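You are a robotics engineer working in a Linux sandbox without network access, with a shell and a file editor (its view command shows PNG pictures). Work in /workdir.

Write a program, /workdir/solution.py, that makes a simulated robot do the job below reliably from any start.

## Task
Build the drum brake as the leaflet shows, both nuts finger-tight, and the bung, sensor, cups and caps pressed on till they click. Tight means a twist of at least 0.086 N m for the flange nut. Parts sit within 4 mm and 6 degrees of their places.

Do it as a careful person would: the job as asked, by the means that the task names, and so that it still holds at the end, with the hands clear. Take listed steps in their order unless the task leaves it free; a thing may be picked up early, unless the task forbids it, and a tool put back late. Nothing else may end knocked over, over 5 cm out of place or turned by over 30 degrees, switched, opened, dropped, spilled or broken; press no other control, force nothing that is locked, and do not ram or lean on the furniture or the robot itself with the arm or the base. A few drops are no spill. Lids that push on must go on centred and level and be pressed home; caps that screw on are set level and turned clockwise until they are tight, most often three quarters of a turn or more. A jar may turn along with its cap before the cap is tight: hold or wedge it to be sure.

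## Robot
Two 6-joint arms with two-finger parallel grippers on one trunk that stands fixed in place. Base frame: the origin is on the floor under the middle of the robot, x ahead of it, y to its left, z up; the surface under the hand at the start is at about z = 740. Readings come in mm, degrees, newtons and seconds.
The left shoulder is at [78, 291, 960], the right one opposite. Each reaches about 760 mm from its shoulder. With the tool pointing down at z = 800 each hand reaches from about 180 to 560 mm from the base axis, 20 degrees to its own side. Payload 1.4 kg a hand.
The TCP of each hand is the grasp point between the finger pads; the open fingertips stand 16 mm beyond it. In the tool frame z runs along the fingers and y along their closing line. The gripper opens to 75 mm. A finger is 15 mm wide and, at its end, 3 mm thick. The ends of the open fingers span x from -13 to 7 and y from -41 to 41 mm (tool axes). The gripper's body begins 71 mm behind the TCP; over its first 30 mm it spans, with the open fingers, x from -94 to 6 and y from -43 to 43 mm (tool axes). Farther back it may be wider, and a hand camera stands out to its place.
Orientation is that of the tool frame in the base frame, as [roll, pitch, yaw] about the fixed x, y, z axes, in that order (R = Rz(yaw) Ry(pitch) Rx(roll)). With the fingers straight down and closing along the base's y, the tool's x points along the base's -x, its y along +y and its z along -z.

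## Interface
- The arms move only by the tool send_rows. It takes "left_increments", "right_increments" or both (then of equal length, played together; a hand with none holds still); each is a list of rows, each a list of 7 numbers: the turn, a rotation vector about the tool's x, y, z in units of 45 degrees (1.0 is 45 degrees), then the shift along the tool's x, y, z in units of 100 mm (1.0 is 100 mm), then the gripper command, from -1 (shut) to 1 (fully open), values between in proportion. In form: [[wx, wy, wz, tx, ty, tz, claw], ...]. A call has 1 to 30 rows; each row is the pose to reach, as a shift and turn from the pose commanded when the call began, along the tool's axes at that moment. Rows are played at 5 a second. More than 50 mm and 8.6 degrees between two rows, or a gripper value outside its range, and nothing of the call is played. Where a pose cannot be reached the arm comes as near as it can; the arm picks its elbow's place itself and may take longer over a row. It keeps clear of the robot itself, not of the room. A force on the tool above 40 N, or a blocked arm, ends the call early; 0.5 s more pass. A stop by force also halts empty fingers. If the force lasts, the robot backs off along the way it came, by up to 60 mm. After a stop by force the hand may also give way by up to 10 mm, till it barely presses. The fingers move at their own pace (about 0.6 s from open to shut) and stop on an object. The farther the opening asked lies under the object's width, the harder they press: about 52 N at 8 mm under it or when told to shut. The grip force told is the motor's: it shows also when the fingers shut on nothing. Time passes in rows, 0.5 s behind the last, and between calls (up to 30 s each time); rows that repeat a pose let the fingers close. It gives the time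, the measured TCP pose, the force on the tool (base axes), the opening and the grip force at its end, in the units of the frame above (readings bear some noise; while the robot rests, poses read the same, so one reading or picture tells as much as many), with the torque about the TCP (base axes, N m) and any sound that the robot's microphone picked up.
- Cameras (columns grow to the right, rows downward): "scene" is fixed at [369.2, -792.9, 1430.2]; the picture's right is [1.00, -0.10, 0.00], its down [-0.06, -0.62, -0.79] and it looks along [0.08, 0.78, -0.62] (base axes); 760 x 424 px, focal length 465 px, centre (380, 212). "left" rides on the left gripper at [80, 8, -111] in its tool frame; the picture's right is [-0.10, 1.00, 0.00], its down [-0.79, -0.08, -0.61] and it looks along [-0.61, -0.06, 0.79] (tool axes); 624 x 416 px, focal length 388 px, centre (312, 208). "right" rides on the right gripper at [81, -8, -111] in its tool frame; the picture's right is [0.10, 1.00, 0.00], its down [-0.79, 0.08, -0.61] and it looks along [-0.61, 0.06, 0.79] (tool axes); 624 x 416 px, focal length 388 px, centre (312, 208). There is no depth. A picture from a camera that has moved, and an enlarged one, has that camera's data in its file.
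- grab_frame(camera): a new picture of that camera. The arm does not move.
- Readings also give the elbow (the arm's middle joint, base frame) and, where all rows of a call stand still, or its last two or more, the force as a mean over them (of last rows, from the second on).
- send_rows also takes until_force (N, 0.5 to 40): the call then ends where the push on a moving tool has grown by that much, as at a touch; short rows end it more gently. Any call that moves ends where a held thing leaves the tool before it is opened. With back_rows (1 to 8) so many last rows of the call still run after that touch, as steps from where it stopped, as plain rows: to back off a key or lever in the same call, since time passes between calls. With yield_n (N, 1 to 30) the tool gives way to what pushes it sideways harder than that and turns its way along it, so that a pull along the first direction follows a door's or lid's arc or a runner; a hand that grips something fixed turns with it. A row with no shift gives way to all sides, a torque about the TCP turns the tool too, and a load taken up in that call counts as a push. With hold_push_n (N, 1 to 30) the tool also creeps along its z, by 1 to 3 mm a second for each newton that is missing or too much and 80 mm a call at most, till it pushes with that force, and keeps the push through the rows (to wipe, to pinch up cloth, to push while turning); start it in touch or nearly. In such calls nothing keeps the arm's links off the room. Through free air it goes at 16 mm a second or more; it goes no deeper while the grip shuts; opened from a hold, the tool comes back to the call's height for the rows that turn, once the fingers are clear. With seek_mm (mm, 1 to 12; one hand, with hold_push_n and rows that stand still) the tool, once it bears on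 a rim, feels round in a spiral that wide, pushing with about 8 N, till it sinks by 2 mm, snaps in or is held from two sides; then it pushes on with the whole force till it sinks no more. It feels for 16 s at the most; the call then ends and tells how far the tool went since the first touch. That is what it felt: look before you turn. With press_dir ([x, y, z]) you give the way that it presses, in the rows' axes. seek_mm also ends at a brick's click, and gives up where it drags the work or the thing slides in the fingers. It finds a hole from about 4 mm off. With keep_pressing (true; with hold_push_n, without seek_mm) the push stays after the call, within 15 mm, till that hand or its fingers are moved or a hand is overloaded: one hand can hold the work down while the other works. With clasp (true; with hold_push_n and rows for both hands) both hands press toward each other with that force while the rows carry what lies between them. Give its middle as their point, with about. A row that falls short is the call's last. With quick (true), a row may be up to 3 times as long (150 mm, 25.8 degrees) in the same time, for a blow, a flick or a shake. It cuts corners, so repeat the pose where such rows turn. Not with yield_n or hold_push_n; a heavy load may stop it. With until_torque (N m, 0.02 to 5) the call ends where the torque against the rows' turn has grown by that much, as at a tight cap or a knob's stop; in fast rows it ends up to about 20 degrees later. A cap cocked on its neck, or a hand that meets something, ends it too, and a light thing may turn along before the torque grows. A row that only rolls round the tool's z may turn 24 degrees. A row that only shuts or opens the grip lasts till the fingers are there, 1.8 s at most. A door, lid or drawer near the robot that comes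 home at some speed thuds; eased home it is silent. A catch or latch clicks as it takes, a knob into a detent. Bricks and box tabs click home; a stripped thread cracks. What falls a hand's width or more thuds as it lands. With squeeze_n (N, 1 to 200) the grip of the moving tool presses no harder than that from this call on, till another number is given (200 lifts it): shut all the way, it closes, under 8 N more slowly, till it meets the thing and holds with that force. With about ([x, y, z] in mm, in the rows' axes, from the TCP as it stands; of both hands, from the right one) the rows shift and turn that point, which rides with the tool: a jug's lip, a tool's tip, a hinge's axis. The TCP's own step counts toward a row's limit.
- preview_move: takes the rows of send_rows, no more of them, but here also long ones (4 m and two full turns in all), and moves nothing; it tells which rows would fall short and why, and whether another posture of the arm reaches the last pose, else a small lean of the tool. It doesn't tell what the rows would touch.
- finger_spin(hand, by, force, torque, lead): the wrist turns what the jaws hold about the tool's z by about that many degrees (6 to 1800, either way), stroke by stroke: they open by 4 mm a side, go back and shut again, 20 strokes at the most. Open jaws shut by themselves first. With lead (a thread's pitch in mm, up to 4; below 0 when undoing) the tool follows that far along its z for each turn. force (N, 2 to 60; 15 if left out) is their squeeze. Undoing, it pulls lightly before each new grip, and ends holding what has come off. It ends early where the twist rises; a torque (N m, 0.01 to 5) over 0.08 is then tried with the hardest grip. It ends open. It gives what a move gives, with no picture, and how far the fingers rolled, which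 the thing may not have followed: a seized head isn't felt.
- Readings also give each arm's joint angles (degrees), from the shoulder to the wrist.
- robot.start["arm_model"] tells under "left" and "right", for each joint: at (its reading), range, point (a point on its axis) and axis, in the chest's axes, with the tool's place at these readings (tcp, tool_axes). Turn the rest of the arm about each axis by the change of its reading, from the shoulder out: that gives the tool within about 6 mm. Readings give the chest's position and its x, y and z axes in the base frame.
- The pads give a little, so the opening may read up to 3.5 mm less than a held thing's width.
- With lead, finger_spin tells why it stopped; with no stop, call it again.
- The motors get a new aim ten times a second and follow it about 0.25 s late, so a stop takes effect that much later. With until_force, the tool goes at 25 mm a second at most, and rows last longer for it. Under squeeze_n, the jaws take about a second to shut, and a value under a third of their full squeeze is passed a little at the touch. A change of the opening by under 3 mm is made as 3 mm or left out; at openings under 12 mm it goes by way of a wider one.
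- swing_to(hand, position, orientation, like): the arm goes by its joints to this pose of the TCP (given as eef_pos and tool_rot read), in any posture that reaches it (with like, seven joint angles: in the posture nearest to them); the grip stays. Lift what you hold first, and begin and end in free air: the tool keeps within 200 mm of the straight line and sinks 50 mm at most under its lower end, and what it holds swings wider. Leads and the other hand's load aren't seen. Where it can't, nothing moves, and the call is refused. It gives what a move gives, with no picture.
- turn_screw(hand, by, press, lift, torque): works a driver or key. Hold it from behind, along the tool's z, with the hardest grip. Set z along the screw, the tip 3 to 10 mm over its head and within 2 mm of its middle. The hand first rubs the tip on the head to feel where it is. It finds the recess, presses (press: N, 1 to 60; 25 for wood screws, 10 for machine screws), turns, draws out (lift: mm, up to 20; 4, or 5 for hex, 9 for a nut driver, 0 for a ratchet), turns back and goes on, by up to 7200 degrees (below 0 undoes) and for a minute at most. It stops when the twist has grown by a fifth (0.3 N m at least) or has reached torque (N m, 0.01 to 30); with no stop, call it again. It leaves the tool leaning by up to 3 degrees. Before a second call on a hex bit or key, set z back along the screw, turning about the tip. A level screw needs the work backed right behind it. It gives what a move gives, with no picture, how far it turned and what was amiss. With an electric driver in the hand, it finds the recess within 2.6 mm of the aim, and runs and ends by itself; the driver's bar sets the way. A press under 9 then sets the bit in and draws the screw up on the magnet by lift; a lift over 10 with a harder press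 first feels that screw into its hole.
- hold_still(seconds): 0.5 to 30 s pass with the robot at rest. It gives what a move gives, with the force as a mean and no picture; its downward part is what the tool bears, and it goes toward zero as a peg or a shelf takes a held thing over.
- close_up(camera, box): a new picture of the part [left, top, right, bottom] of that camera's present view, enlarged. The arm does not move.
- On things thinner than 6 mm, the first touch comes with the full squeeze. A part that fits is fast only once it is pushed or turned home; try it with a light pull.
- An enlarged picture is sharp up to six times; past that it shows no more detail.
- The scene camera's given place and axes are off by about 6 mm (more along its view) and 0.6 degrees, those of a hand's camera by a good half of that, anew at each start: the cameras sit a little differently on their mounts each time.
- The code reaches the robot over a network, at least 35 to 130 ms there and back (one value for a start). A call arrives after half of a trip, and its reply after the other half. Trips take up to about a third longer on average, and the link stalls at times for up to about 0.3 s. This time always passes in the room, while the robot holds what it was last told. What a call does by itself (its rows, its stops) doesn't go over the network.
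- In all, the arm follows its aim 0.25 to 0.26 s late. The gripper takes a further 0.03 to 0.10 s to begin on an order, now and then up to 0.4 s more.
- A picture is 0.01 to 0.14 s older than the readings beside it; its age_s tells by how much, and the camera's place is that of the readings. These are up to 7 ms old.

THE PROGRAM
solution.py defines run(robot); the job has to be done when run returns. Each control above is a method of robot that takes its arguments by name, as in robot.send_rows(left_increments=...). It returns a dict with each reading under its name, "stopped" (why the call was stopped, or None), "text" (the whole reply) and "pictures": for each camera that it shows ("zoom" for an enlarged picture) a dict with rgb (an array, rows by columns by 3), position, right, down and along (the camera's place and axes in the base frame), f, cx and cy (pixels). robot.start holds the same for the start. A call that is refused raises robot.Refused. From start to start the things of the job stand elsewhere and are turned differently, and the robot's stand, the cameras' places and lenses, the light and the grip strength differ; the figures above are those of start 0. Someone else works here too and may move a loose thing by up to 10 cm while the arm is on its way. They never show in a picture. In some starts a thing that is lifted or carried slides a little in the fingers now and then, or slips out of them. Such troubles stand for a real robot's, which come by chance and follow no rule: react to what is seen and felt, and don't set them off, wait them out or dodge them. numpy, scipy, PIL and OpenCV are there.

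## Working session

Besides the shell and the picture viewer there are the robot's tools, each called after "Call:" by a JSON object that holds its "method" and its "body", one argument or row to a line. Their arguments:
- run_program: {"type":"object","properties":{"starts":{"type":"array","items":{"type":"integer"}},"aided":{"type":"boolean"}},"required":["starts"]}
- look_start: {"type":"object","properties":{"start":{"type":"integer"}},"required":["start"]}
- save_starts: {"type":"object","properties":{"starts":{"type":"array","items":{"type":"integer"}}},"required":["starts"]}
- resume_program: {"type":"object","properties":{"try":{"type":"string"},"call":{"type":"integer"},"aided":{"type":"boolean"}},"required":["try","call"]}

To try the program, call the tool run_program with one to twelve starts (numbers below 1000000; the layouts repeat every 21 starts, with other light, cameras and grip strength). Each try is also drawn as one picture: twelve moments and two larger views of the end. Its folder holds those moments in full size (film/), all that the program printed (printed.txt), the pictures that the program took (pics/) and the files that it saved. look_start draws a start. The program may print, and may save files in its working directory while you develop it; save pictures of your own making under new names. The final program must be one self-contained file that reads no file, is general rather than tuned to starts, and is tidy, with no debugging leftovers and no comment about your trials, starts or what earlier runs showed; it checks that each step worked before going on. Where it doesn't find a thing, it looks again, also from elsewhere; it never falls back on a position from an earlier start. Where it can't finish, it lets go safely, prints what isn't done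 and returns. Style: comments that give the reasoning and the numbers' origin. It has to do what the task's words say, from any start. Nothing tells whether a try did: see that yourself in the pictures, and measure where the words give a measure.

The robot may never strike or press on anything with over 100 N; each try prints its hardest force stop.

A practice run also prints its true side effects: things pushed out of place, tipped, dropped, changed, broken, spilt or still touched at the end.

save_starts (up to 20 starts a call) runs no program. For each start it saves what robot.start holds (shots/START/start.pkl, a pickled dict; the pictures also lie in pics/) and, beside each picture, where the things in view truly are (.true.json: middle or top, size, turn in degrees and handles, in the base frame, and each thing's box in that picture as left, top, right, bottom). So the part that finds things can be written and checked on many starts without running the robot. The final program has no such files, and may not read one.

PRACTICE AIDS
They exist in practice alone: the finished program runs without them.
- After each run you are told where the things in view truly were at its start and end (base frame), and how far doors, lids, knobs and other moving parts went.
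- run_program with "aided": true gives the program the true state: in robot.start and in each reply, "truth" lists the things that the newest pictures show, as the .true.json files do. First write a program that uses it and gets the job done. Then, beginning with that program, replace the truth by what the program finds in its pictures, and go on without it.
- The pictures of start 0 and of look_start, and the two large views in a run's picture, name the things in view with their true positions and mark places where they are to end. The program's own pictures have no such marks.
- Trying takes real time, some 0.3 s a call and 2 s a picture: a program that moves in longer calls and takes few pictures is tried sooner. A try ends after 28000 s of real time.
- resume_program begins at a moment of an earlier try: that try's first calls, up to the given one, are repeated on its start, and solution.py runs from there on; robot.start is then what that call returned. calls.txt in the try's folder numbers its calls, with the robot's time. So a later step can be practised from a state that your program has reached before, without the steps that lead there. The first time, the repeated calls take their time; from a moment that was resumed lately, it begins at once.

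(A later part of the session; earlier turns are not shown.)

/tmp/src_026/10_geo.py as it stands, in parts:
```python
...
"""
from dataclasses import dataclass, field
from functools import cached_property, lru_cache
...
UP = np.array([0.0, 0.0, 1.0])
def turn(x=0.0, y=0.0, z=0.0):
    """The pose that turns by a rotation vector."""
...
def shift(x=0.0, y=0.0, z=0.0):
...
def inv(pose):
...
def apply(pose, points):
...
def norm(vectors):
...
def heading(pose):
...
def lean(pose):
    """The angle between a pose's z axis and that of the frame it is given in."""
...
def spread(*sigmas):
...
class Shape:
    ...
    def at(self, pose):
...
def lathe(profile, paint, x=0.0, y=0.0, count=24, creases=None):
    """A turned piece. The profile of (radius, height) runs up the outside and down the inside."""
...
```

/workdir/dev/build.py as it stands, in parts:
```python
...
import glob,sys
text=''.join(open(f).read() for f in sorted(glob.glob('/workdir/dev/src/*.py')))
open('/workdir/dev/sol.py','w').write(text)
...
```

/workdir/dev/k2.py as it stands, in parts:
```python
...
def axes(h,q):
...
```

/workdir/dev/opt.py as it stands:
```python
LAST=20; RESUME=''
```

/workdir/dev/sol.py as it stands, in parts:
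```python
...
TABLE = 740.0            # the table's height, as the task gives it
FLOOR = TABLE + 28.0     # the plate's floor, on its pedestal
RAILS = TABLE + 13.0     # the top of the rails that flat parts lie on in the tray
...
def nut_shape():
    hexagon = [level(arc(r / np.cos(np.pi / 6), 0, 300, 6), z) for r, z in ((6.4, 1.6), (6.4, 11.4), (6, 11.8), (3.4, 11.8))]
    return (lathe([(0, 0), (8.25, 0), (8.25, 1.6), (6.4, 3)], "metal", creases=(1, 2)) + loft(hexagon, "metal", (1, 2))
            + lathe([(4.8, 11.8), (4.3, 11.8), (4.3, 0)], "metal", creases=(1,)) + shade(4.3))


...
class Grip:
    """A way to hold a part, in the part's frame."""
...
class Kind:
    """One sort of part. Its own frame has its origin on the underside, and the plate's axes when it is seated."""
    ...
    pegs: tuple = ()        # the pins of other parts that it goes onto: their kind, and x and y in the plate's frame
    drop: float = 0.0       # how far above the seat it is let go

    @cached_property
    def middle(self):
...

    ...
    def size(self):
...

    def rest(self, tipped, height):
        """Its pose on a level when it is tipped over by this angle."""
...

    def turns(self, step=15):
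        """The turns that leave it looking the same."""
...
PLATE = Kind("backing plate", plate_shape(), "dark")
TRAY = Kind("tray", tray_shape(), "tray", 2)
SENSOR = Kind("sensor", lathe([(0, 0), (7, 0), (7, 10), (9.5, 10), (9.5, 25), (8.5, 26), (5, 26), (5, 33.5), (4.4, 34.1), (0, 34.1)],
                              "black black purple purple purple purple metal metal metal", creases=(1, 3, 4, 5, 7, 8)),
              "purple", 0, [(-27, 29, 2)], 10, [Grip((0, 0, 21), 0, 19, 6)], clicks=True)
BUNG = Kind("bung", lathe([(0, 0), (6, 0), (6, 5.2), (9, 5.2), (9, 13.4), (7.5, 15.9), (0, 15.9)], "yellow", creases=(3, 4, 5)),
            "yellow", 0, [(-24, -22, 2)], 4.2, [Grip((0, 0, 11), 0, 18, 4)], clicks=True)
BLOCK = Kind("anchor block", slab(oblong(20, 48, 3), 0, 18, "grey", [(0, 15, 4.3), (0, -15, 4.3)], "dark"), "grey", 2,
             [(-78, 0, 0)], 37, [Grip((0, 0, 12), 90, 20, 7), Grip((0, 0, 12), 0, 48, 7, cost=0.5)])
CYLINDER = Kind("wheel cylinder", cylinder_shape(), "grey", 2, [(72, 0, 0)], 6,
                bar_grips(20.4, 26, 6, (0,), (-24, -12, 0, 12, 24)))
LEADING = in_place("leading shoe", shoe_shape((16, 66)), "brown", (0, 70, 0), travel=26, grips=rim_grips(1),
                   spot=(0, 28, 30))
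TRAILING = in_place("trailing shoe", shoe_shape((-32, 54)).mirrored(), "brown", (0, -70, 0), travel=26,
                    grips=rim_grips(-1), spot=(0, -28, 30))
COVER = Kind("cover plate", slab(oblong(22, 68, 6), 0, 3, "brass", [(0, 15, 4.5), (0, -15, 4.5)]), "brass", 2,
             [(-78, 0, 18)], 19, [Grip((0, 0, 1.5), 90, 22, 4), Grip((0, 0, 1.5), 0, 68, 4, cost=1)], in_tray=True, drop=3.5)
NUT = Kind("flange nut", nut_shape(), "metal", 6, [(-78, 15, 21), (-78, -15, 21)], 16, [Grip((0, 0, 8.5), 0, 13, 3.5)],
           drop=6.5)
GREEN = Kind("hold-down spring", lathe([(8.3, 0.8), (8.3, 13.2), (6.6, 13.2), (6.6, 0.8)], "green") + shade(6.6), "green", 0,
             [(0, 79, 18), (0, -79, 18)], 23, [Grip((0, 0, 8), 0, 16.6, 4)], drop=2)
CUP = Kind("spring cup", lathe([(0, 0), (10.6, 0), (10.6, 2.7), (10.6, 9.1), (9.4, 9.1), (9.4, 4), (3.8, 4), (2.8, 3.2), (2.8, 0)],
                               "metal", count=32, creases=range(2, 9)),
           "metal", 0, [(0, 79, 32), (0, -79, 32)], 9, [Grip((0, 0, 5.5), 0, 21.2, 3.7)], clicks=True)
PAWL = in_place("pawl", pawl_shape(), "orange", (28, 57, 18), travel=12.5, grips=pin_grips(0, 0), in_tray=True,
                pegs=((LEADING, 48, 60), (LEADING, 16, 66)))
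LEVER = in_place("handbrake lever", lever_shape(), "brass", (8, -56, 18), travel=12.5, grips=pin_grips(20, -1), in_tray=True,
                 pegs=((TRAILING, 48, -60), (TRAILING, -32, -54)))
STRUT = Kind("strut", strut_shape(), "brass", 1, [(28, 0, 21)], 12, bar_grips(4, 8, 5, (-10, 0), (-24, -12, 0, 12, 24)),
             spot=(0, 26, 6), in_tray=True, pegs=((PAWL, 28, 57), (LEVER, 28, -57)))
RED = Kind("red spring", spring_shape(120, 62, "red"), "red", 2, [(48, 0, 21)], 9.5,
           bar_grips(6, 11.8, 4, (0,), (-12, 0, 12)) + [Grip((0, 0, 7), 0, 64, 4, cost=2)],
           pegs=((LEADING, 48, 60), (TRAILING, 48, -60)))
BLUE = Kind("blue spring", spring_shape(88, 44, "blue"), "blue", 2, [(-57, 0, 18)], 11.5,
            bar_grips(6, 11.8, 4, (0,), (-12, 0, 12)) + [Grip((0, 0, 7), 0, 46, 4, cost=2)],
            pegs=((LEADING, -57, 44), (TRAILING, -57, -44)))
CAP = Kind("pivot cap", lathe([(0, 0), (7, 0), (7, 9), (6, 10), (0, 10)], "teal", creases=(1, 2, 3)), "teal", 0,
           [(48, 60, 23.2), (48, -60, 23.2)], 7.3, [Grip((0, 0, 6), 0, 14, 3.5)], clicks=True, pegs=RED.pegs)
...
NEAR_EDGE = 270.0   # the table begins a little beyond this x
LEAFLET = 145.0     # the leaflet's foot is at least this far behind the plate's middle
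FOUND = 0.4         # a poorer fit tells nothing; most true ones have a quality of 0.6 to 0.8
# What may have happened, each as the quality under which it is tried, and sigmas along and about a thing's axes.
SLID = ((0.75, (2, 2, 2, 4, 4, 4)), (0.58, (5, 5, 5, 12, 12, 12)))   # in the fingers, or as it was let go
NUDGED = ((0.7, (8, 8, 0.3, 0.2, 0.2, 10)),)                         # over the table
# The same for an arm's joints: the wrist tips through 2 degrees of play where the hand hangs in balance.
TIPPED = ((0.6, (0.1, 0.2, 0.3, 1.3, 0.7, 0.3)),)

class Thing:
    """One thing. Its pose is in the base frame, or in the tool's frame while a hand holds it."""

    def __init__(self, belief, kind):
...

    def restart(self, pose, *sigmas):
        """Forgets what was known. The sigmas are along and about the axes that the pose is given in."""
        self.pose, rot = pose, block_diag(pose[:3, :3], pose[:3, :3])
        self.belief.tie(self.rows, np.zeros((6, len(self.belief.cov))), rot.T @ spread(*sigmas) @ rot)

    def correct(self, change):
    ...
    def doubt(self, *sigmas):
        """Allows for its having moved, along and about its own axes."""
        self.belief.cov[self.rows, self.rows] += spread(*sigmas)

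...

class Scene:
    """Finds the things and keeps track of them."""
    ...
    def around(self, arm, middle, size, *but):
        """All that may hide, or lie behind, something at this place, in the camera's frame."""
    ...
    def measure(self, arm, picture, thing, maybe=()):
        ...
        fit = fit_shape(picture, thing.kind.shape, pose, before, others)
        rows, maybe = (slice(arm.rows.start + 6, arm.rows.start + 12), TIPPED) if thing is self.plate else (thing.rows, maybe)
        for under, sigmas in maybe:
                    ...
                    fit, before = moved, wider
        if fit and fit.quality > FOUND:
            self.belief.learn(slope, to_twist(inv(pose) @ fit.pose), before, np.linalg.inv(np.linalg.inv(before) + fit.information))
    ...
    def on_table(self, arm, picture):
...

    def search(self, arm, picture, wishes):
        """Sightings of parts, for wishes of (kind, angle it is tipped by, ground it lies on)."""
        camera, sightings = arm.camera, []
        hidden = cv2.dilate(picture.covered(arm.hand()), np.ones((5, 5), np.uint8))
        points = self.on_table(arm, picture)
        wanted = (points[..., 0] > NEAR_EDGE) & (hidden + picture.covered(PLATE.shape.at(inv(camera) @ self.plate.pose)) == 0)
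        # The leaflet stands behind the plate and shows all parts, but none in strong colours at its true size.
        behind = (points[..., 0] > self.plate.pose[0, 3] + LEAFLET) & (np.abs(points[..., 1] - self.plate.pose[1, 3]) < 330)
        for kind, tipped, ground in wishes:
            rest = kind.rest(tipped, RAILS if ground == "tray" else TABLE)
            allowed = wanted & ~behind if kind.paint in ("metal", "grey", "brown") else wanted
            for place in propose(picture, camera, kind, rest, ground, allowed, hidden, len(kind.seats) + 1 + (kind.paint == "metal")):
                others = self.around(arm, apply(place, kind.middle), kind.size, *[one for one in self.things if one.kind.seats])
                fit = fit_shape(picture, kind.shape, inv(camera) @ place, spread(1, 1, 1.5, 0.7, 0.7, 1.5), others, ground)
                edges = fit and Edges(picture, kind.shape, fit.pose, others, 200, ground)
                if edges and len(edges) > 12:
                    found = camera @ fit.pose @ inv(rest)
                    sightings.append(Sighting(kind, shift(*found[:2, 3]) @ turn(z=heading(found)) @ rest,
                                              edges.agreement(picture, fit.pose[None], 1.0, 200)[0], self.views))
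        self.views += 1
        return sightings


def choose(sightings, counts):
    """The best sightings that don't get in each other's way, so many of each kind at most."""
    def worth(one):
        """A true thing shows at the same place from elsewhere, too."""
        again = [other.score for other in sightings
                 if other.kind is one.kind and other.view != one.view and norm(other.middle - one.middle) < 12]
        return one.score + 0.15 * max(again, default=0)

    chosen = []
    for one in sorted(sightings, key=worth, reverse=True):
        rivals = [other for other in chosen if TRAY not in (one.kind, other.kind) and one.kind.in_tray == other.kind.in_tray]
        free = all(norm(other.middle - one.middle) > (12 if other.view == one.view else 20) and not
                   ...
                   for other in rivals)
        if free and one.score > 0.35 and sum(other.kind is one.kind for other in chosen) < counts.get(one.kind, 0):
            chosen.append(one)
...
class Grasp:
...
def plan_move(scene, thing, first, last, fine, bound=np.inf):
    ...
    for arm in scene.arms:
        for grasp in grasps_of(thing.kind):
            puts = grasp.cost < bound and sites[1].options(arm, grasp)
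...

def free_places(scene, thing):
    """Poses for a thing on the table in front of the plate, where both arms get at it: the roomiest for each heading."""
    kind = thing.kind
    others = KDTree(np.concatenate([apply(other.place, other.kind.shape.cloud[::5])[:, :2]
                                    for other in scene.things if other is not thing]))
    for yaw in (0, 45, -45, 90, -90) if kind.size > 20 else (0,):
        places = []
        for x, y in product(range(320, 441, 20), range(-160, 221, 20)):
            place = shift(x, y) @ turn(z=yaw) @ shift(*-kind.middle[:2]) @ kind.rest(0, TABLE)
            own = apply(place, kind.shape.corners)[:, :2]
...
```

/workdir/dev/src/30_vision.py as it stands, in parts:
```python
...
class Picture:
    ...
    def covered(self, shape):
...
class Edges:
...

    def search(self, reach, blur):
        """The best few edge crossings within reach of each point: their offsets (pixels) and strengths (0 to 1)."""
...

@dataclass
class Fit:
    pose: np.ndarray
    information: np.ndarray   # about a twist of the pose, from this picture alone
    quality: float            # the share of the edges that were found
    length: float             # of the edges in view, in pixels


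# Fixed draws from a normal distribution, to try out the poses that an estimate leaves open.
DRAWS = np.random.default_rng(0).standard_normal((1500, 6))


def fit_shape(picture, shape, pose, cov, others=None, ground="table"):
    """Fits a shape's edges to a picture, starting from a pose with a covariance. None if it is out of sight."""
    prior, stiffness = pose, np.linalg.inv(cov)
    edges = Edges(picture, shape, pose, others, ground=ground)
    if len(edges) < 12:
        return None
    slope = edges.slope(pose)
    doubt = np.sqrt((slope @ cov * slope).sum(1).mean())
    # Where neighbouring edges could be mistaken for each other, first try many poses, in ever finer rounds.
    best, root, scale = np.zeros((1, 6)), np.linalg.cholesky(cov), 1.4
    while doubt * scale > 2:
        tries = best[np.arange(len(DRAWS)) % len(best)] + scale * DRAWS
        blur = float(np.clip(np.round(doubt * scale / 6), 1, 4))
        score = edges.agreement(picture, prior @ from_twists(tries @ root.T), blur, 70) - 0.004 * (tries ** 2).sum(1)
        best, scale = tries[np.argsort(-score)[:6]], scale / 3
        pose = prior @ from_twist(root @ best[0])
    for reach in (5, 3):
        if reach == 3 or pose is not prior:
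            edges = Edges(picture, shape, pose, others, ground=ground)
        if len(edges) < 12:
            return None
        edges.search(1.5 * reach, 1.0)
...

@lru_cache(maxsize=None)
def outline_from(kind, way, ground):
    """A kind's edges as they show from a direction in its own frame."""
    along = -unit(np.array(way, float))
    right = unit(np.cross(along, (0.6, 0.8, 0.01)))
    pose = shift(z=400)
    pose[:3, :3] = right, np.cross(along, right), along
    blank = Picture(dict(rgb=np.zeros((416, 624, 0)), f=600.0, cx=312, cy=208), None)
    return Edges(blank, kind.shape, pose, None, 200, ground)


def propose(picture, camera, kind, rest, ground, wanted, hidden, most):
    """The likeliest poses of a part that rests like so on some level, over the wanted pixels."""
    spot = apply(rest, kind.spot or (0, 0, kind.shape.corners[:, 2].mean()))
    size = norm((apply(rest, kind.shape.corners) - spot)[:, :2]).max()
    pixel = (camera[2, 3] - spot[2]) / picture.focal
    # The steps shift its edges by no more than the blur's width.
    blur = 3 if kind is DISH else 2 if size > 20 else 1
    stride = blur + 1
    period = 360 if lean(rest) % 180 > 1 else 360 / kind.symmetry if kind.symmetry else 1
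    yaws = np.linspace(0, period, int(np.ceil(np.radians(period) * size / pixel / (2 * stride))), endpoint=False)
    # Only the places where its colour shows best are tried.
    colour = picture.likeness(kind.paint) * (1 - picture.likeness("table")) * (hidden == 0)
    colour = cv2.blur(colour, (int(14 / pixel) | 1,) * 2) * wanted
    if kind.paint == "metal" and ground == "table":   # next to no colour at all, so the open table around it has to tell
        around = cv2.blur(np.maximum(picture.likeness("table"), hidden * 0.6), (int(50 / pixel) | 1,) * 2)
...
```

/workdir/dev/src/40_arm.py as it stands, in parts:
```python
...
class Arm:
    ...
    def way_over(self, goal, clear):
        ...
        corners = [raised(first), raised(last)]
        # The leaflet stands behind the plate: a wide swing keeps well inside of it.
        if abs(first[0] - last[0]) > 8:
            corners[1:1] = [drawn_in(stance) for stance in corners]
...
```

```bash
cd /workdir/dev; cat > ed.py <<'E'
def sub(f,a,b,n=1):
    s=open(f).read(); assert s.count(a)>=1,(f,a)
    assert n!=1 or s.count(a)==1,(f,a,s.count(a))
    open(f,'w').write(s.replace(a,b))
def span(f,a,b,new):
    s=open(f).read(); i=s.index(a); j=s.index(b,i) if b else len(s); open(f,'w').write(s[:i]+new+s[j:])
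G,K,V,A,S,P,J=['/workdir/dev/src/'+x+'.py' for x in('10_geo','20_parts','30_vision','40_arm','50_scene','60_plan','70_job')]
E
python3 - <<'E'
from ed import *
# ---- parts
sub(K,'''    drop: float = 0.0       # how far above the seat it is let go
''','''    drop: float = 0.0       # how far above the seat it is let go
    rolls: int = 0          # how far it may roll about its y axis when it falls; 90 if its two faces are alike
''')
span(K,"    def rest(self, tipped, height):","    def turns(",'''    def rest(self, height, x=0, y=0):
        """Its pose on a level when it is tipped about its axes by these angles."""
        return shift(z=height - apply(turn(x, y), self.shape.corners)[:, 2].min()) @ turn(x, y)

''')
sub(K,"[Grip((0, 0, 21), 0, 19, 6)], clicks=True)","[Grip((0, 0, 21), 0, 19, 6)], clicks=True, rolls=180)")
sub(K,"[Grip((0, 0, 11), 0, 18, 4)], clicks=True)","[Grip((0, 0, 11), 0, 18, 4)], clicks=True, rolls=180)")
sub(K,"Grip((0, 0, 12), 0, 48, 7, cost=0.5)])","Grip((0, 0, 12), 0, 48, 7, cost=0.5)], rolls=90)")
sub(K,"(0,), (-24, -12, 0, 12, 24)))\nLEADING","(0,), (-24, -12, 0, 12, 24)), rolls=180)\nLEADING")
sub(K,"[Grip((0, 0, 1.5), 90, 22, 4), Grip((0, 0, 1.5), 0, 68, 4, cost=1)], in_tray=True, drop=3.5)",
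 "[Grip((0, 0, 1.5), 90, 22, 4), Grip((0, 0, 1.5), 0, 68, 4, cost=1),\n                                  Grip((0, 0, 1.5), 90, 22, 1.5, cost=4)], in_tray=True, drop=3.5)")
sub(K,"           drop=6.5)","           drop=6.5, rolls=180)")
sub(K,"16.6, 4)], drop=2)","16.6, 4)], drop=2, rolls=90)")
sub(K,"21.2, 3.7)], clicks=True)","21.2, 3.7)], clicks=True, rolls=180)")
sub(K,"pegs=((PAWL, 28, 57), (LEVER, 28, -57)))","pegs=((PAWL, 28, 57), (LEVER, 28, -57)), rolls=90)")
sub(K,"(TRAILING, 48, -60)))\nBLUE","(TRAILING, 48, -60)), rolls=180)\nBLUE")
sub(K,"(TRAILING, -57, -44)))","(TRAILING, -57, -44)), rolls=180)")
span(K,'CAP = Kind(','\n# The leaflet','''CAP = Kind("pivot cap", lathe([(0, 7), (3.1, 7), (3.1, 0), (7, 0), (7, 9), (6, 10), (0, 10)], "black black teal teal teal teal",
                              creases=(2, 3, 4, 5)),
           "teal", 0, [(48, 60, 23.2), (48, -60, 23.2)], 7.3, [Grip((0, 0, 6), 0, 14, 3.5)], clicks=True, pegs=RED.pegs, rolls=180)
''')
sub(K,"lathe([(0, 0), (8.25, 0), (8.25, 1.6), (6.4, 3)], \"metal\", creases=(1, 2))","lathe([(4.3, 0), (8.25, 0), (8.25, 1.6), (6.4, 3)], \"metal\", creases=(0, 1, 2))")
sub(K,"lathe([(0, 0), (10.6, 0), (10.6, 2.7)","lathe([(2.8, 0), (10.6, 0), (10.6, 2.7)")
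# ---- scene
sub(S,'''        self.pose, rot = pose, block_diag(pose[:3, :3], pose[:3, :3])
        self.belief.tie(self.rows, np.zeros((6, len(self.belief.cov))), rot.T @ spread(*sigmas) @ rot)
''','''        self.pose = pose
        self.belief.tie(self.rows, np.zeros((6, len(self.belief.cov))), self.spread(*sigmas))
''')
sub(S,'''    def restart(self, pose, *sigmas):
        """Forgets what was known. The sigmas are along and about the axes that the pose is given in."""
''','''    def spread(self, *sigmas):
        """The covariance of its error, for sigmas along and about the axes that its pose is given in."""
        rot = block_diag(self.pose[:3, :3], self.pose[:3, :3])
        return rot.T @ spread(*sigmas) @ rot

    def restart(self, pose, *sigmas):
        """Forgets what was known."""
''')
sub(S,'''        """Allows for its having moved, along and about its own axes."""
        self.belief.cov[self.rows, self.rows] += spread(*sigmas)''','''        """Allows for its having moved."""
        self.belief.cov[self.rows, self.rows] += self.spread(*sigmas)''')
sub(S,"and sigmas along and about a thing's axes.","and the sigmas of a thing's shift and turn.")
span(S,"        rows, maybe = (slice(","        if fit and fit.quality > FOUND:",'''        rows, doubts = thing.rows, [(under, thing.spread(*sigmas)) for under, sigmas in maybe]
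        if thing is self.plate:
            rows, doubts = slice(arm.rows.start + 6, arm.rows.start + 12), [(0.6, WRIST_PLAY)]
        for under, doubt in doubts:
            if fit and fit.quality < under:
                wider = before + slope[:, rows] @ doubt @ slope[:, rows].T
                moved = fit_shape(picture, thing.kind.shape, pose, wider, others)
                if moved and moved.quality > max(fit.quality + 0.07, FOUND) and moved.length > 0.7 * fit.length:
                    self.belief.cov[rows, rows] += doubt
                    fit, before = moved, wider
''')
span(S,"# The same for an arm's joints","\n\nclass Thing",'''WRIST_PLAY = spread(0.1, 0.2, 0.3, 1.3, 0.7, 0.3)   # by joint: a hand that hangs in balance tips through 2 degrees of play
''')
span(S,"@dataclass\nclass Sighting:","class Scene:",'''@dataclass
class Wish:
    """A way in which a part may lie."""
    kind: Kind
    rest: np.ndarray
    ground: str
    rough: bool = False   # it may lean on something, or lie a little higher


@dataclass
class Sighting:
    kind: Kind
    place: np.ndarray
    score: float
    view: int             # tells the pictures apart
    rough: bool = False

    @property
    def middle(self):
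        return apply(self.place, self.kind.middle)


def wishes(kind, fallen):
    """The ways in which a kind of part is laid out, or may come to rest after a fall."""
    levels = dict(table=TABLE, tray=RAILS, dark=FLOOR, web=FLOOR + 18)
    laid = [Wish(kind, kind.rest(levels[ground], y=tip), ground) for ground in ["tray" if kind.in_tray else "table"]
            for tip in ((0, 90) if kind is SENSOR else (0,))]
    tips = [(0, angle) for angle in range(0, kind.rolls + 1, 30)] + [(12, 0), (-12, 0), (0, 12), (0, -12)] * (kind.size > 20)
    return laid + [Wish(kind, kind.rest(height, *tip), ground, True) for ground, height in levels.items() for tip in tips
                   if fallen and (kind.in_tray or ground != "tray")]


''')
span(S,"    def search(self",'def choose(','''    def search(self, arm, picture, wishes):
        """Sightings of parts in a picture."""
        camera, sightings = arm.camera, []
        hidden = cv2.dilate(picture.covered(arm.hand()), np.ones((5, 5), np.uint8))
        points, plate = self.on_table(arm, picture), picture.covered(PLATE.shape.at(inv(camera) @ self.plate.pose)) > 0
        table = (points[..., 0] > NEAR_EDGE) & ~plate
        # The leaflet stands behind the plate and shows all parts, but none in strong colours at its true size.
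        behind = (points[..., 0] > self.plate.pose[0, 3] + LEAFLET) & (np.abs(points[..., 1] - self.plate.pose[1, 3]) < 330)
        for wish in wishes:
            kind, ground = wish.kind, wish.ground
            wanted = plate if ground in ("dark", "web") else table & ~behind if kind.paint in ("metal", "grey", "brown") else table
            cov = spread(2, 2, 2, 8, 8, 8) if wish.rough else spread(1, 1, 1.5, 0.7, 0.7, 1.5)
            for place in propose(picture, camera, kind, wish.rest, ground, wanted & (hidden == 0), hidden,
                                 len(kind.seats) + 1 + (kind.paint == "metal")):
                others = self.around(arm, apply(place, kind.middle), kind.size, *[one for one in self.things if one.kind.seats])
                fit = fit_shape(picture, kind.shape, inv(camera) @ place, cov, others, ground)
                edges = fit and Edges(picture, kind.shape, fit.pose, others, 200, ground)
                if edges and len(edges) > 12:
                    found = camera @ fit.pose
                    sightings.append(Sighting(kind, found if wish.rough else levelled(found, wish.rest),
                                              edges.agreement(picture, fit.pose[None], 1.0, 200)[0] - 0.05 * wish.rough,
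                                              self.views, wish.rough))
        self.views += 1
        return sightings


def levelled(pose, rest):
    """The pose that is nearest to this one among those that rest like the other."""
    return shift(*pose[:2, 3]) @ turn(z=heading(pose @ inv(rest))) @ shift(*-rest[:2, 3]) @ rest


''')
span(S,"        rivals = [other","        if free and",'''        # Parts lie apart, but on the plate one may lie on another.
        rivals = [other for other in chosen if TRAY not in (one.kind, other.kind) and (
            one.kind.paint == other.kind.paint or not one.rough and one.kind.in_tray == other.kind.in_tray)]
        free = all(norm(other.middle - one.middle) > (12 if other.view == one.view else 20) and not
                   (one.kind.size > 60 < other.kind.size and one.kind.paint == other.kind.paint and norm(other.middle - one.middle) < 50)
                   for other in rivals)
''')
# ---- planner
span(P,"@lru_cache(maxsize=None)\ndef grasps_of","@dataclass\nclass Plan",'''@lru_cache(maxsize=None)
def grasps_of(kind, tipped):
    """Each grip from both sides, with the tool tilted about the closing line: so the arm reaches much farther. A part
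    that is tipped over may also be taken from its side or its underside."""
    grasps = []
    for grip in kind.grips:
        ways = [(swing, 0) for swing in grip.swings]
        if tipped:
            ways = [(swing, 0) for swing in range(-180, 180, 15)] if len(ways) > 1 else [(0, tip) for tip in (0, 90, 180, 270)]
        for tilt in (*range(-44, 61, 4), 50, 54):   # at about 54, the camera meets the table
            tilted = turn(y=180 - tilt)
            a = apply(tilted, FINGER_SIDE)
            b, height = np.roll(a, -1, 0), a[:, 2].min() + grip.sink
            cut = (a[:, 2] > height) != (b[:, 2] > height)
            ends = a[cut, 0] + (height - a[cut, 2]) / (b - a)[cut, 2] * (b - a)[cut, 0]
            middle = np.clip(ends.mean(), a[a[:, 2].argmin(), 0] - 5, a[a[:, 2].argmin(), 0] + 5)
            # A tilted finger may also stop short of the part's middle, to stay clear of what is behind it.
            for side, (swing, tip), short in product((0, 180) if kind.symmetry == 1 else (0,), ways, (0, 4) if tilt > 30 else (0,)):
                point = grip.point + (kind.middle[2] - grip.point[2]) * (1 - np.cos(np.radians(tip))) * UP
                tool = shift(*point) @ turn(z=grip.yaw + side) @ turn(swing, tip) @ shift(-middle - short, 0, -height) @ tilted
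                grasps.append(Grasp(grip, tool, grip.cost + (tilt / 35) ** 2 + min(abs(swing) / 20, 1.5) ** 2 + short / 2))
    return grasps


''')
sub(P,"for grasp in grasps_of(thing.kind):","for grasp in grasps_of(thing.kind, lean(first) > 20):")
sub(P,'''def free_places(scene, thing):
    """Poses for a thing on the table in front of the plate, where both arms get at it: the roomiest for each heading."""
''','''def free_places(scene, thing, tip=0):
    """Poses for a thing on the table in front of the plate, where both arms get at it: the roomiest for each heading."""
''')
sub(P,"for yaw in (0, 45, -45, 90, -90) if kind.size > 20 else (0,):","for yaw in range(0, 360, 45) if tip else (0, 45, -45, 90, -90) if kind.size > 20 else (0,):")
sub(P,"shift(*-kind.middle[:2]) @ kind.rest(0, TABLE)","shift(*-apply(turn(y=tip), kind.middle)[:2]) @ kind.rest(TABLE, y=tip)")
s=open(P).read()+'''

def plan_way_out(scene, thing):
    """A move for a thing that can't be brought nearer to its seat as it is: onto its side, from where it can be stood
    up, or else a move of a neighbour out of the hand's way. Tells the plan and what it moves."""
    def cheapest(thing, first, places):
        return min(filter(None, (plan_move(scene, thing, first, place, False) for place in places)),
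                   key=lambda plan: plan.cost, default=None)

    if lean(thing.pose) > 20:
        routes = [(cheapest(thing, thing.pose, [place]), cheapest(thing, place, free_places(scene, thing)))
                  for place in free_places(scene, thing, 90)]
        routes = [route for route in routes if all(route)]
        if routes:
            return min(routes, key=lambda route: route[0].cost + route[1].cost)[0], thing
    for other in sorted(scene.things, key=lambda other: norm(other.middle - thing.middle) - other.kind.size):
        near = norm(other.middle - thing.middle) < other.kind.size + thing.kind.size + 60
        plan = near and other is not thing and other.kind.seats and not other.seat and cheapest(other, other.pose, free_places(scene, other))
        if plan:
            return plan, other
    return None, thing
'''
open(P,'w').write(s)
sub(G,"from dataclasses import dataclass, field","from dataclasses import dataclass, field, replace")
E
sed -n '/^def lathe/,/^def /p' src/10_geo.py
```

```text
def lathe(profile, paint, x=0.0, y=0.0, count=24, creases=None):
    """A turned piece. The profile of (radius, height) runs up the outside and down the inside."""
    return loft([level(arc(r, 0, 360 - 360 / count, count, x, y), z) for r, z in profile], paint, creases)


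def slab(outline, low, high, paint, holes=(), depths=None):
```

```bash
cd /workdir/dev; wc -l src/*.py dv.py rec.py opt.py; cat src/70_job.py
```

```text
   221 src/10_geo.py
   217 src/20_parts.py
   273 src/30_vision.py
   327 src/40_arm.py
   232 src/50_scene.py
   217 src/60_plan.py
   319 src/70_job.py
    88 dv.py
    13 rec.py
     1 opt.py
  1908 total


# ---------------------------------------------------------------- the job

SLID = (2, 2, 2, 4, 4, 4)   # how far a part may slide in the fingers, or shift as it is let go
SEEN = 0.5                  # the least quality of a true fit from close by; most are at 0.6 to 0.8
SURE = 0.68                 # no false sighting scores this high
PITCH = 1.25                # of the M8 studs
LAST_ROLL = -108.0          # where a stroke on a nut ends, just short of the wrist's limit
TIGHT = 0.22                # N m: the task's 0.086, the wrist's friction of up to 0.07, and some to spare


def spin_pose(arm, nut, tilt, roll):
    """The tool's pose on a nut at this place, with the fingertips well above its flange."""
    x, y, _ = nut[:3, 3] - AXES[arm.side]
    return (shift(*nut[:3, 3] + 9 * UP) @ turn(z=np.degrees(np.arctan2(y, x))) @ turn(y=-tilt) @ turn(z=roll)
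            @ turn(y=180) @ shift(z=-14))


def wishes(kind):
    """The ways in which a kind of part is laid out."""
    return [(kind, 0, "tray" if kind.in_tray else "table")] + [(kind, 90, "table")] * (kind is SENSOR)


class Job:
    def __init__(self, robot):
        self.scene, self.mirages = Scene(robot), []
        self.arm = self.scene.arms[1]
        self.views = [(arm, np.array([x, 20 + side * y, TABLE])) for arm, side in zip(self.scene.arms[::-1], (-1, 1))
                      for x, y in ((380, 40), (345, 250), (430, 250), (515, 250), (600, 250))]

    def use(self, arm):
        """Only one arm works at a time."""
        if arm is not self.arm:
            self.scene.park(self.arm)
        self.arm = arm

    # ------------------------------------------------------------ finding

    def find_plate(self):
        """Finds the plate. Seen from three sides, it also tells each arm's errors."""
        scene = self.scene
        for arm, side in zip(scene.arms, (1, -1)):
            self.use(arm)
            for distance, tilt, sideways, roll in ((330, 0, 0, 0), (270, -10, 0, 50), (270, 15, 15, -40)):
                middle = scene.plate.pose[:3, 3] if scene.plate else np.array([520, 20, FLOOR])
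                arm.travel(scene.viewpoint(arm, middle, distance, tilt, side * sideways, side * roll, 0.17))
                picture = arm.picture()
                if not scene.plate:
                    scene.find_plate(arm, picture)
                if scene.plate:
                    scene.measure(arm, picture, scene.plate)

    def survey(self, views, needed):
        """Looks at these points for all that is missing, till the needed kinds are surely found."""
        scene, counts = self.scene, {kind: len(kind.seats) or 1 for kind in STEPS + [TRAY]}
        sightings = [Sighting(thing.kind, thing.place, np.inf, -1) for thing in scene.things if thing.kind in counts]
        for arm, point in views:
            sure = [one.kind for one in choose(sightings, counts) if one.score > SURE]
            kinds = [kind for kind in counts if sure.count(kind) < counts[kind]]
            if not set(kinds) & set(needed):
                break
            self.use(arm)
            arm.travel(scene.viewpoint(arm, point, 290))
            picture = arm.picture()
            scene.measure(arm, picture, scene.plate)
            found = scene.search(arm, picture, [wish for kind in kinds if kind not in (NUT, CUP) for wish in wishes(kind)])
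            faint = [wish for kind in kinds if kind in (NUT, GREEN, CUP) for wish in wishes(kind)]
            for box in ([0, 0, 330, 220], [294, 0, 624, 220]) if faint else ():
                found += scene.search(arm, arm.picture(box), faint)
            for one in found:
                one.score -= 0.2 * sum(kind is one.kind and norm(middle - one.middle) < 15 for kind, middle in self.mirages)
            sightings += found
        for one in choose(sightings, counts):
            if one.view >= 0:
                scene.add(one.kind, one.place, 4, 4, 0.3, 0.2, 0.2, 3)

    def look_for(self, kind, point):
        """Searches for a part round a point first, then all over the table."""
        arm = min(self.scene.arms, key=lambda arm: norm((point - AXES[arm.side])[:2]) - 60 * (arm is self.arm))
        out = unit((point - AXES[arm.side]) * (1, 1, 0))
        points = [np.r_[point[:2], TABLE] + step * out for step in (-20, -85, 45)]
        self.survey([(arm, point) for point in points if self.scene.viewpoint(arm, point, 290) is not None]
                    + sorted(self.views, key=lambda view: (view[0] is not arm, norm(view[1] - point))), [kind])

    def forget(self, thing):
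        """A part on the tray may have gone with the tray."""
        self.scene.things = [one for one in self.scene.things if one is not thing and not
                             (thing.kind.in_tray and not thing.holder and not one.seat and (one.kind.in_tray or one.kind is TRAY))]

    # ------------------------------------------------------------ taking and leaving

    def pick(self, thing, plan):
        scene, arm, grasp = self.scene, plan.arm, plan.grasp

        def goal(lift, out=1):
            return shift(*plan.way_in * out + lift * UP) @ thing.pose @ plan.first @ grasp.tool

        self.use(arm)
        arm.set_width(plan.openings[0])
        above = thing.corners[:, 2].max() + 6 - apply(goal(0), FINGER_SIDE)[:, 2].min()
        arm.travel(goal(above + 12) @ shift(z=-22))   # back along the tool, so that a tilted camera has it in view
        if scene.look(arm, [thing], thing.corners) < SEEN:
            self.mirages.append((thing.kind, thing.middle))
            raise Mishap("it isn't where it was seen")
        arm.glide(goal(above))
        scene.look(arm, [thing], thing.corners)
        arm.settle(goal(above), 3, 4)
        blocked = arm.glide(arm.steady(goal(0.5), 1), 5, until_force=TOUCH)
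        if plan.way_in.any() and not blocked:
            blocked = arm.glide(arm.steady(goal(0.5, 0), 1), 5, until_force=TOUCH)
        if not blocked:
            arm.settle(goal(0, 0), 2, 0.9)
            arm.open_to(0)
        if blocked or not -4.5 < arm.width - grasp.grip.width < 2:
            arm.open_to(plan.openings[0])
            arm.glide(goal(3), 10)
            arm.glide(goal(above), 10)
            raise Mishap("the fingers didn't get hold of it")
        # The fingers have pushed it into line; along them it is where it was seen.
        point = grasp.grip.point
        held = apply(inv(arm.tool) @ thing.pose @ plan.first, point) * (1, 0, 1)
        thing.restart(shift(*held - apply(inv(grasp.tool), point)) @ inv(grasp.tool), 1, 0.3, 1, 0.7, 1, 0.7)
        thing.holder, arm.load = arm, thing
        start = arm.tool
        if plan.way_out.any():
            arm.glide(shift(*plan.way_out + 2 * UP) @ start, 10)
        arm.glide(shift(*plan.way_out + 40 * UP) @ start, 20)
        scene.look(arm, [thing], thing.corners, SLID)

    def release(self, thing, plan, fall):
        arm, place = plan.arm, thing.place
        self.scene.belief.tie(thing.rows, thing.slope(), spread(0.5, 0.5, 0.7, 1, 1, 0.5))
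        thing.pose, thing.holder, arm.load = shift(z=-fall) @ place, None, None
        arm.open_to(plan.openings[1])
        arm.glide(shift(z=45) @ arm.tool, 15)
        thing.pose = thing.pose @ inv(plan.last)
        thing.belief.tie(thing.rows, thing.belief.widen(thing.rows, carry(plan.last)), np.zeros((6, 6)))

    def set_down(self, thing, plan):
        """Stands a held part on the table. The touch tells the height better than the arm does."""
        scene, arm = self.scene, plan.arm

        def goal(lift):
            return shift(z=lift) @ plan.goal @ plan.last @ inv(thing.pose)

        arm.travel(goal(20))
        scene.look(arm, [scene.plate, thing], None, SLID)
        arm.glide(goal(6), 8)
        arm.glide(arm.steady(goal(-10), 1), 4, until_force=6)
        self.release(thing, plan, 0)
        flat = thing.pose @ inv(plan.goal)
        thing.restart(shift(*(thing.pose - plan.goal)[:2, 3]) @ plan.goal @ turn(z=heading(flat)), 3, 3, 0.3, 0.2, 0.2, 3)
        scene.look(arm, [thing], thing.corners)

    # ------------------------------------------------------------ fitting

    def carriers(self, kind, seat):
        """The seated parts whose pins it goes onto, each with its pin's place in the plate's frame."""
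        return [(thing, np.array([x, y, seat[2] + kind.travel])) for carrier, x, y in kind.pegs
                for thing in self.scene.things if thing.kind is carrier and norm(np.subtract((x, y), seat[:2])) < kind.size]

    def seat_of(self, kind, seat):
        """Where a part belongs: as in the leaflet, but following the pins that it goes onto."""
        plate, pose = self.scene.plate.pose, shift(*seat)
        pins = [(pin, apply(inv(plate) @ thing.pose, pin - thing.seat)) for thing, pin in self.carriers(kind, seat)]
        if pins:
            drawn, found = (np.array(points) * (1, 1, 0) for points in zip(*pins))
            yaw = np.degrees(np.angle(complex(*(found[-1] - found[0])[:2]) * complex(*(drawn[-1] - drawn[0])[:2]).conjugate()))
            pose = shift(*found.mean(0)) @ turn(z=yaw) @ shift(*-drawn.mean(0)) @ pose
        return plate @ pose

    def push_home(self, thing):
        """Presses on a part's top with the shut fingers."""
        scene, arm = self.scene, self.arm
        rot = shift(*-arm.tool[:3, 3]) @ arm.tool
        tip = min(apply(rot, FINGER_SIDE), key=lambda point: point[2])

        def goal(lift):
            return shift(*apply(thing.pose, (0, 0, 2 * thing.kind.middle[2])) - tip + lift * UP) @ rot

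        arm.open_to(18 if thing.kind is CUP else 0)   # a cup's rim is pressed on both sides of the pin
        arm.glide(goal(8))
        scene.look(arm, [scene.plate, thing], thing.corners)
        arm.glide(goal(-2), 3)
        clicked = arm.press()
        arm.glide(goal(30), 15)
        return clicked

    def screw_home(self, thing, seat):
        """Spins a nut that stands on its stud down, stroke by stroke. Tells whether it got tight on its seat."""
        scene, stud, trim = self.scene, self.seat_of(NUT, seat), np.zeros(3)

        def height():
            return (thing.pose - self.seat_of(NUT, seat))[2, 3]

        def goal(roll, lift=0.0):
            return spin_pose(arm, shift(z=max(height(), 0) + lift) @ self.seat_of(NUT, seat), tilt, roll)

        def rolled():
            return stance_of(arm.side, arm.tool @ inv(arm.bend))[5]

        def roll_to(last, step, **options):
            rolls = np.linspace(rolled(), last, int(np.ceil(abs(last - rolled()) / step)) + 1)[1:]
            return arm.send([shift(*trim) @ pose_of(arm.side, arm.stance_for(goal(roll))) for roll in (*rolls, last)],
                            quick=step > ROW_TURN, **options)

        def resists():
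            """A stop may come from the joints' friction, so the twist is read at rest. It grows by 0.02 N m a degree."""
            for _ in range(4):
                if rolled() > LAST_ROLL - 2:
                    arm.send([arm.command @ turn(z=4)] * 3)
                if arm.twist > TIGHT:
                    return True
            return False

        # Strokes by a multiple of 60 degrees meet the flats again. The wrist stands 44 mm beside the tool's axis, so
        # that long ones take more reach. The pads put up with a lean of a few degrees.
        tilt, span, arm = next((tilt, span, arm) for tilt in range(12) for span in (180, 120, 60) for arm in scene.arms
                               if (tilt <= 2 or span == 60) and all(arm.strain(spin_pose(arm, stud, tilt, LAST_ROLL + roll)) < np.inf
                                                                    for roll in range(0, span + 1, 15)))
        first = LAST_ROLL + span
        self.use(arm)
        arm.set_width(23)
        arm.travel(goal(first, 20))
        scene.look(arm, [scene.plate, thing], thing.corners)
        arm.glide(goal(first), 5, until_force=TOUCH)
        trim += (arm.command - arm.reading)[:3, 3]
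        for stroke in range(1, 10 * 360 // span):   # it takes six turns
            trim += np.clip(0.5 * (goal(first) - arm.tool)[:3, 3], -1.5, 1.5)
            arm.open_to(0)
            near = height() < 1 + PITCH * span / 360
            tight = near and stroke > 1 and arm.twist > TIGHT / 2 and resists()
            while not tight and rolled() > LAST_ROLL + 10 and roll_to(LAST_ROLL, 7 if near else 15, until_torque=0.13):
                tight = resists()
            arm.open_to(23)
            turned = first - rolled()
            thing.pose = shift(z=-min(PITCH * turned / 360, max(height(), 0))) @ thing.pose @ turn(z=-turned)
            thing.doubt(0.05, 0.05, 0.2, 0.05, 0.05, 10)
            if not tight:
                roll_to(first, 15)
            if near or tight or stroke * span % 360 == 0:
                scene.look(arm, [scene.plate, thing], thing.corners)
            if tight:
                break
        arm.glide(shift(z=30) @ arm.tool, 10)
        return tight and height() < 1.6

    def put(self, thing, plan, seat):
        scene, arm, kind = self.scene, plan.arm, thing.kind
        carriers = list(dict.fromkeys(thing for thing, _ in self.carriers(kind, seat)))

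        def goal(lift):
            tool = shift(z=lift) @ self.seat_of(kind, seat) @ plan.last @ inv(thing.pose)
            return arm.steady(tool, np.degrees(0.4 / kind.size), thing.pose[:3, 3])

        def look():
            """Measures where the part is from its seat: its height, and how far it is off sideways."""
            points = np.r_[thing.corners, apply(self.seat_of(kind, seat) @ plan.last, kind.shape.corners)]
            scene.look(arm, [scene.plate, *carriers, thing], points, SLID)
            off = (thing.place - self.seat_of(kind, seat))[:3, 3]
            return off[2], norm(off[:2])

        arm.travel(goal(kind.travel + 16))
        arm.sounds = ""
        scene.look(arm, [scene.plate, *carriers, thing], None, SLID)
        for attempt in range(6):
            arm.glide(goal(kind.travel + 4), 8)
            look()
            arm.wriggle(goal(kind.travel - 5), 1 + 0.3 * attempt, 9)
            height, off = look()
            if height < kind.travel - 2 or kind.clicks and off < 0.9:
                break
            arm.glide(goal(kind.travel + 14), 8)
        if not kind.clicks or height > 6:
            arm.glide(goal(kind.drop + 2), 6, until_force=12)
            for _ in range(4):
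                arm.wriggle(goal(kind.drop - 2), 0.8, 6, 0.5, thing.middle)
                if look()[1] < 1.5:
                    break
        clicked = kind.clicks and arm.press(28)
        arm.ease()
        height, off = look()
        self.release(thing, plan, 0 if kind is NUT else height)
        if kind is NUT and not self.screw_home(thing, seat):
            raise Mishap("the nut didn't get tight")
        if kind.clicks and not clicked:
            clicked = self.push_home(thing)
        scene.look(arm, [scene.plate, thing], thing.corners, SLID)
        if kind.clicks and not clicked:
            raise Mishap("it didn't click")
        thing.seat = seat

    def fit_part(self, kind, seat):
        scene, point = self.scene, np.array([400, 0, TABLE])
        for attempt in range(6):
            if not any(thing.kind is kind and not thing.seat for thing in scene.things):
                self.look_for(kind, point)
            goal = shift(z=kind.drop) @ self.seat_of(kind, seat)
            plans = [(plan_step(scene, thing, goal), thing) for thing in scene.things if thing.kind is kind and not thing.seat]
            plans = [one for one in plans if one[0]]
            if not plans:
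                return False
            plan, thing = min(plans, key=lambda one: one[0].cost)
            try:
                self.pick(thing, plan)
                if plan.goal is goal:
                    self.put(thing, plan, seat)
                    return True
                self.set_down(thing, plan)
            except Mishap as mishap:
                print(f"{kind.name}: {mishap}")
                point = thing.middle
                self.forget(thing)
                plan.arm.load = thing.holder = None
                if norm((point - scene.plate.pose[:3, 3])[:2]) < 110:
                    return False
                self.look_for(kind, point)
        return False
```

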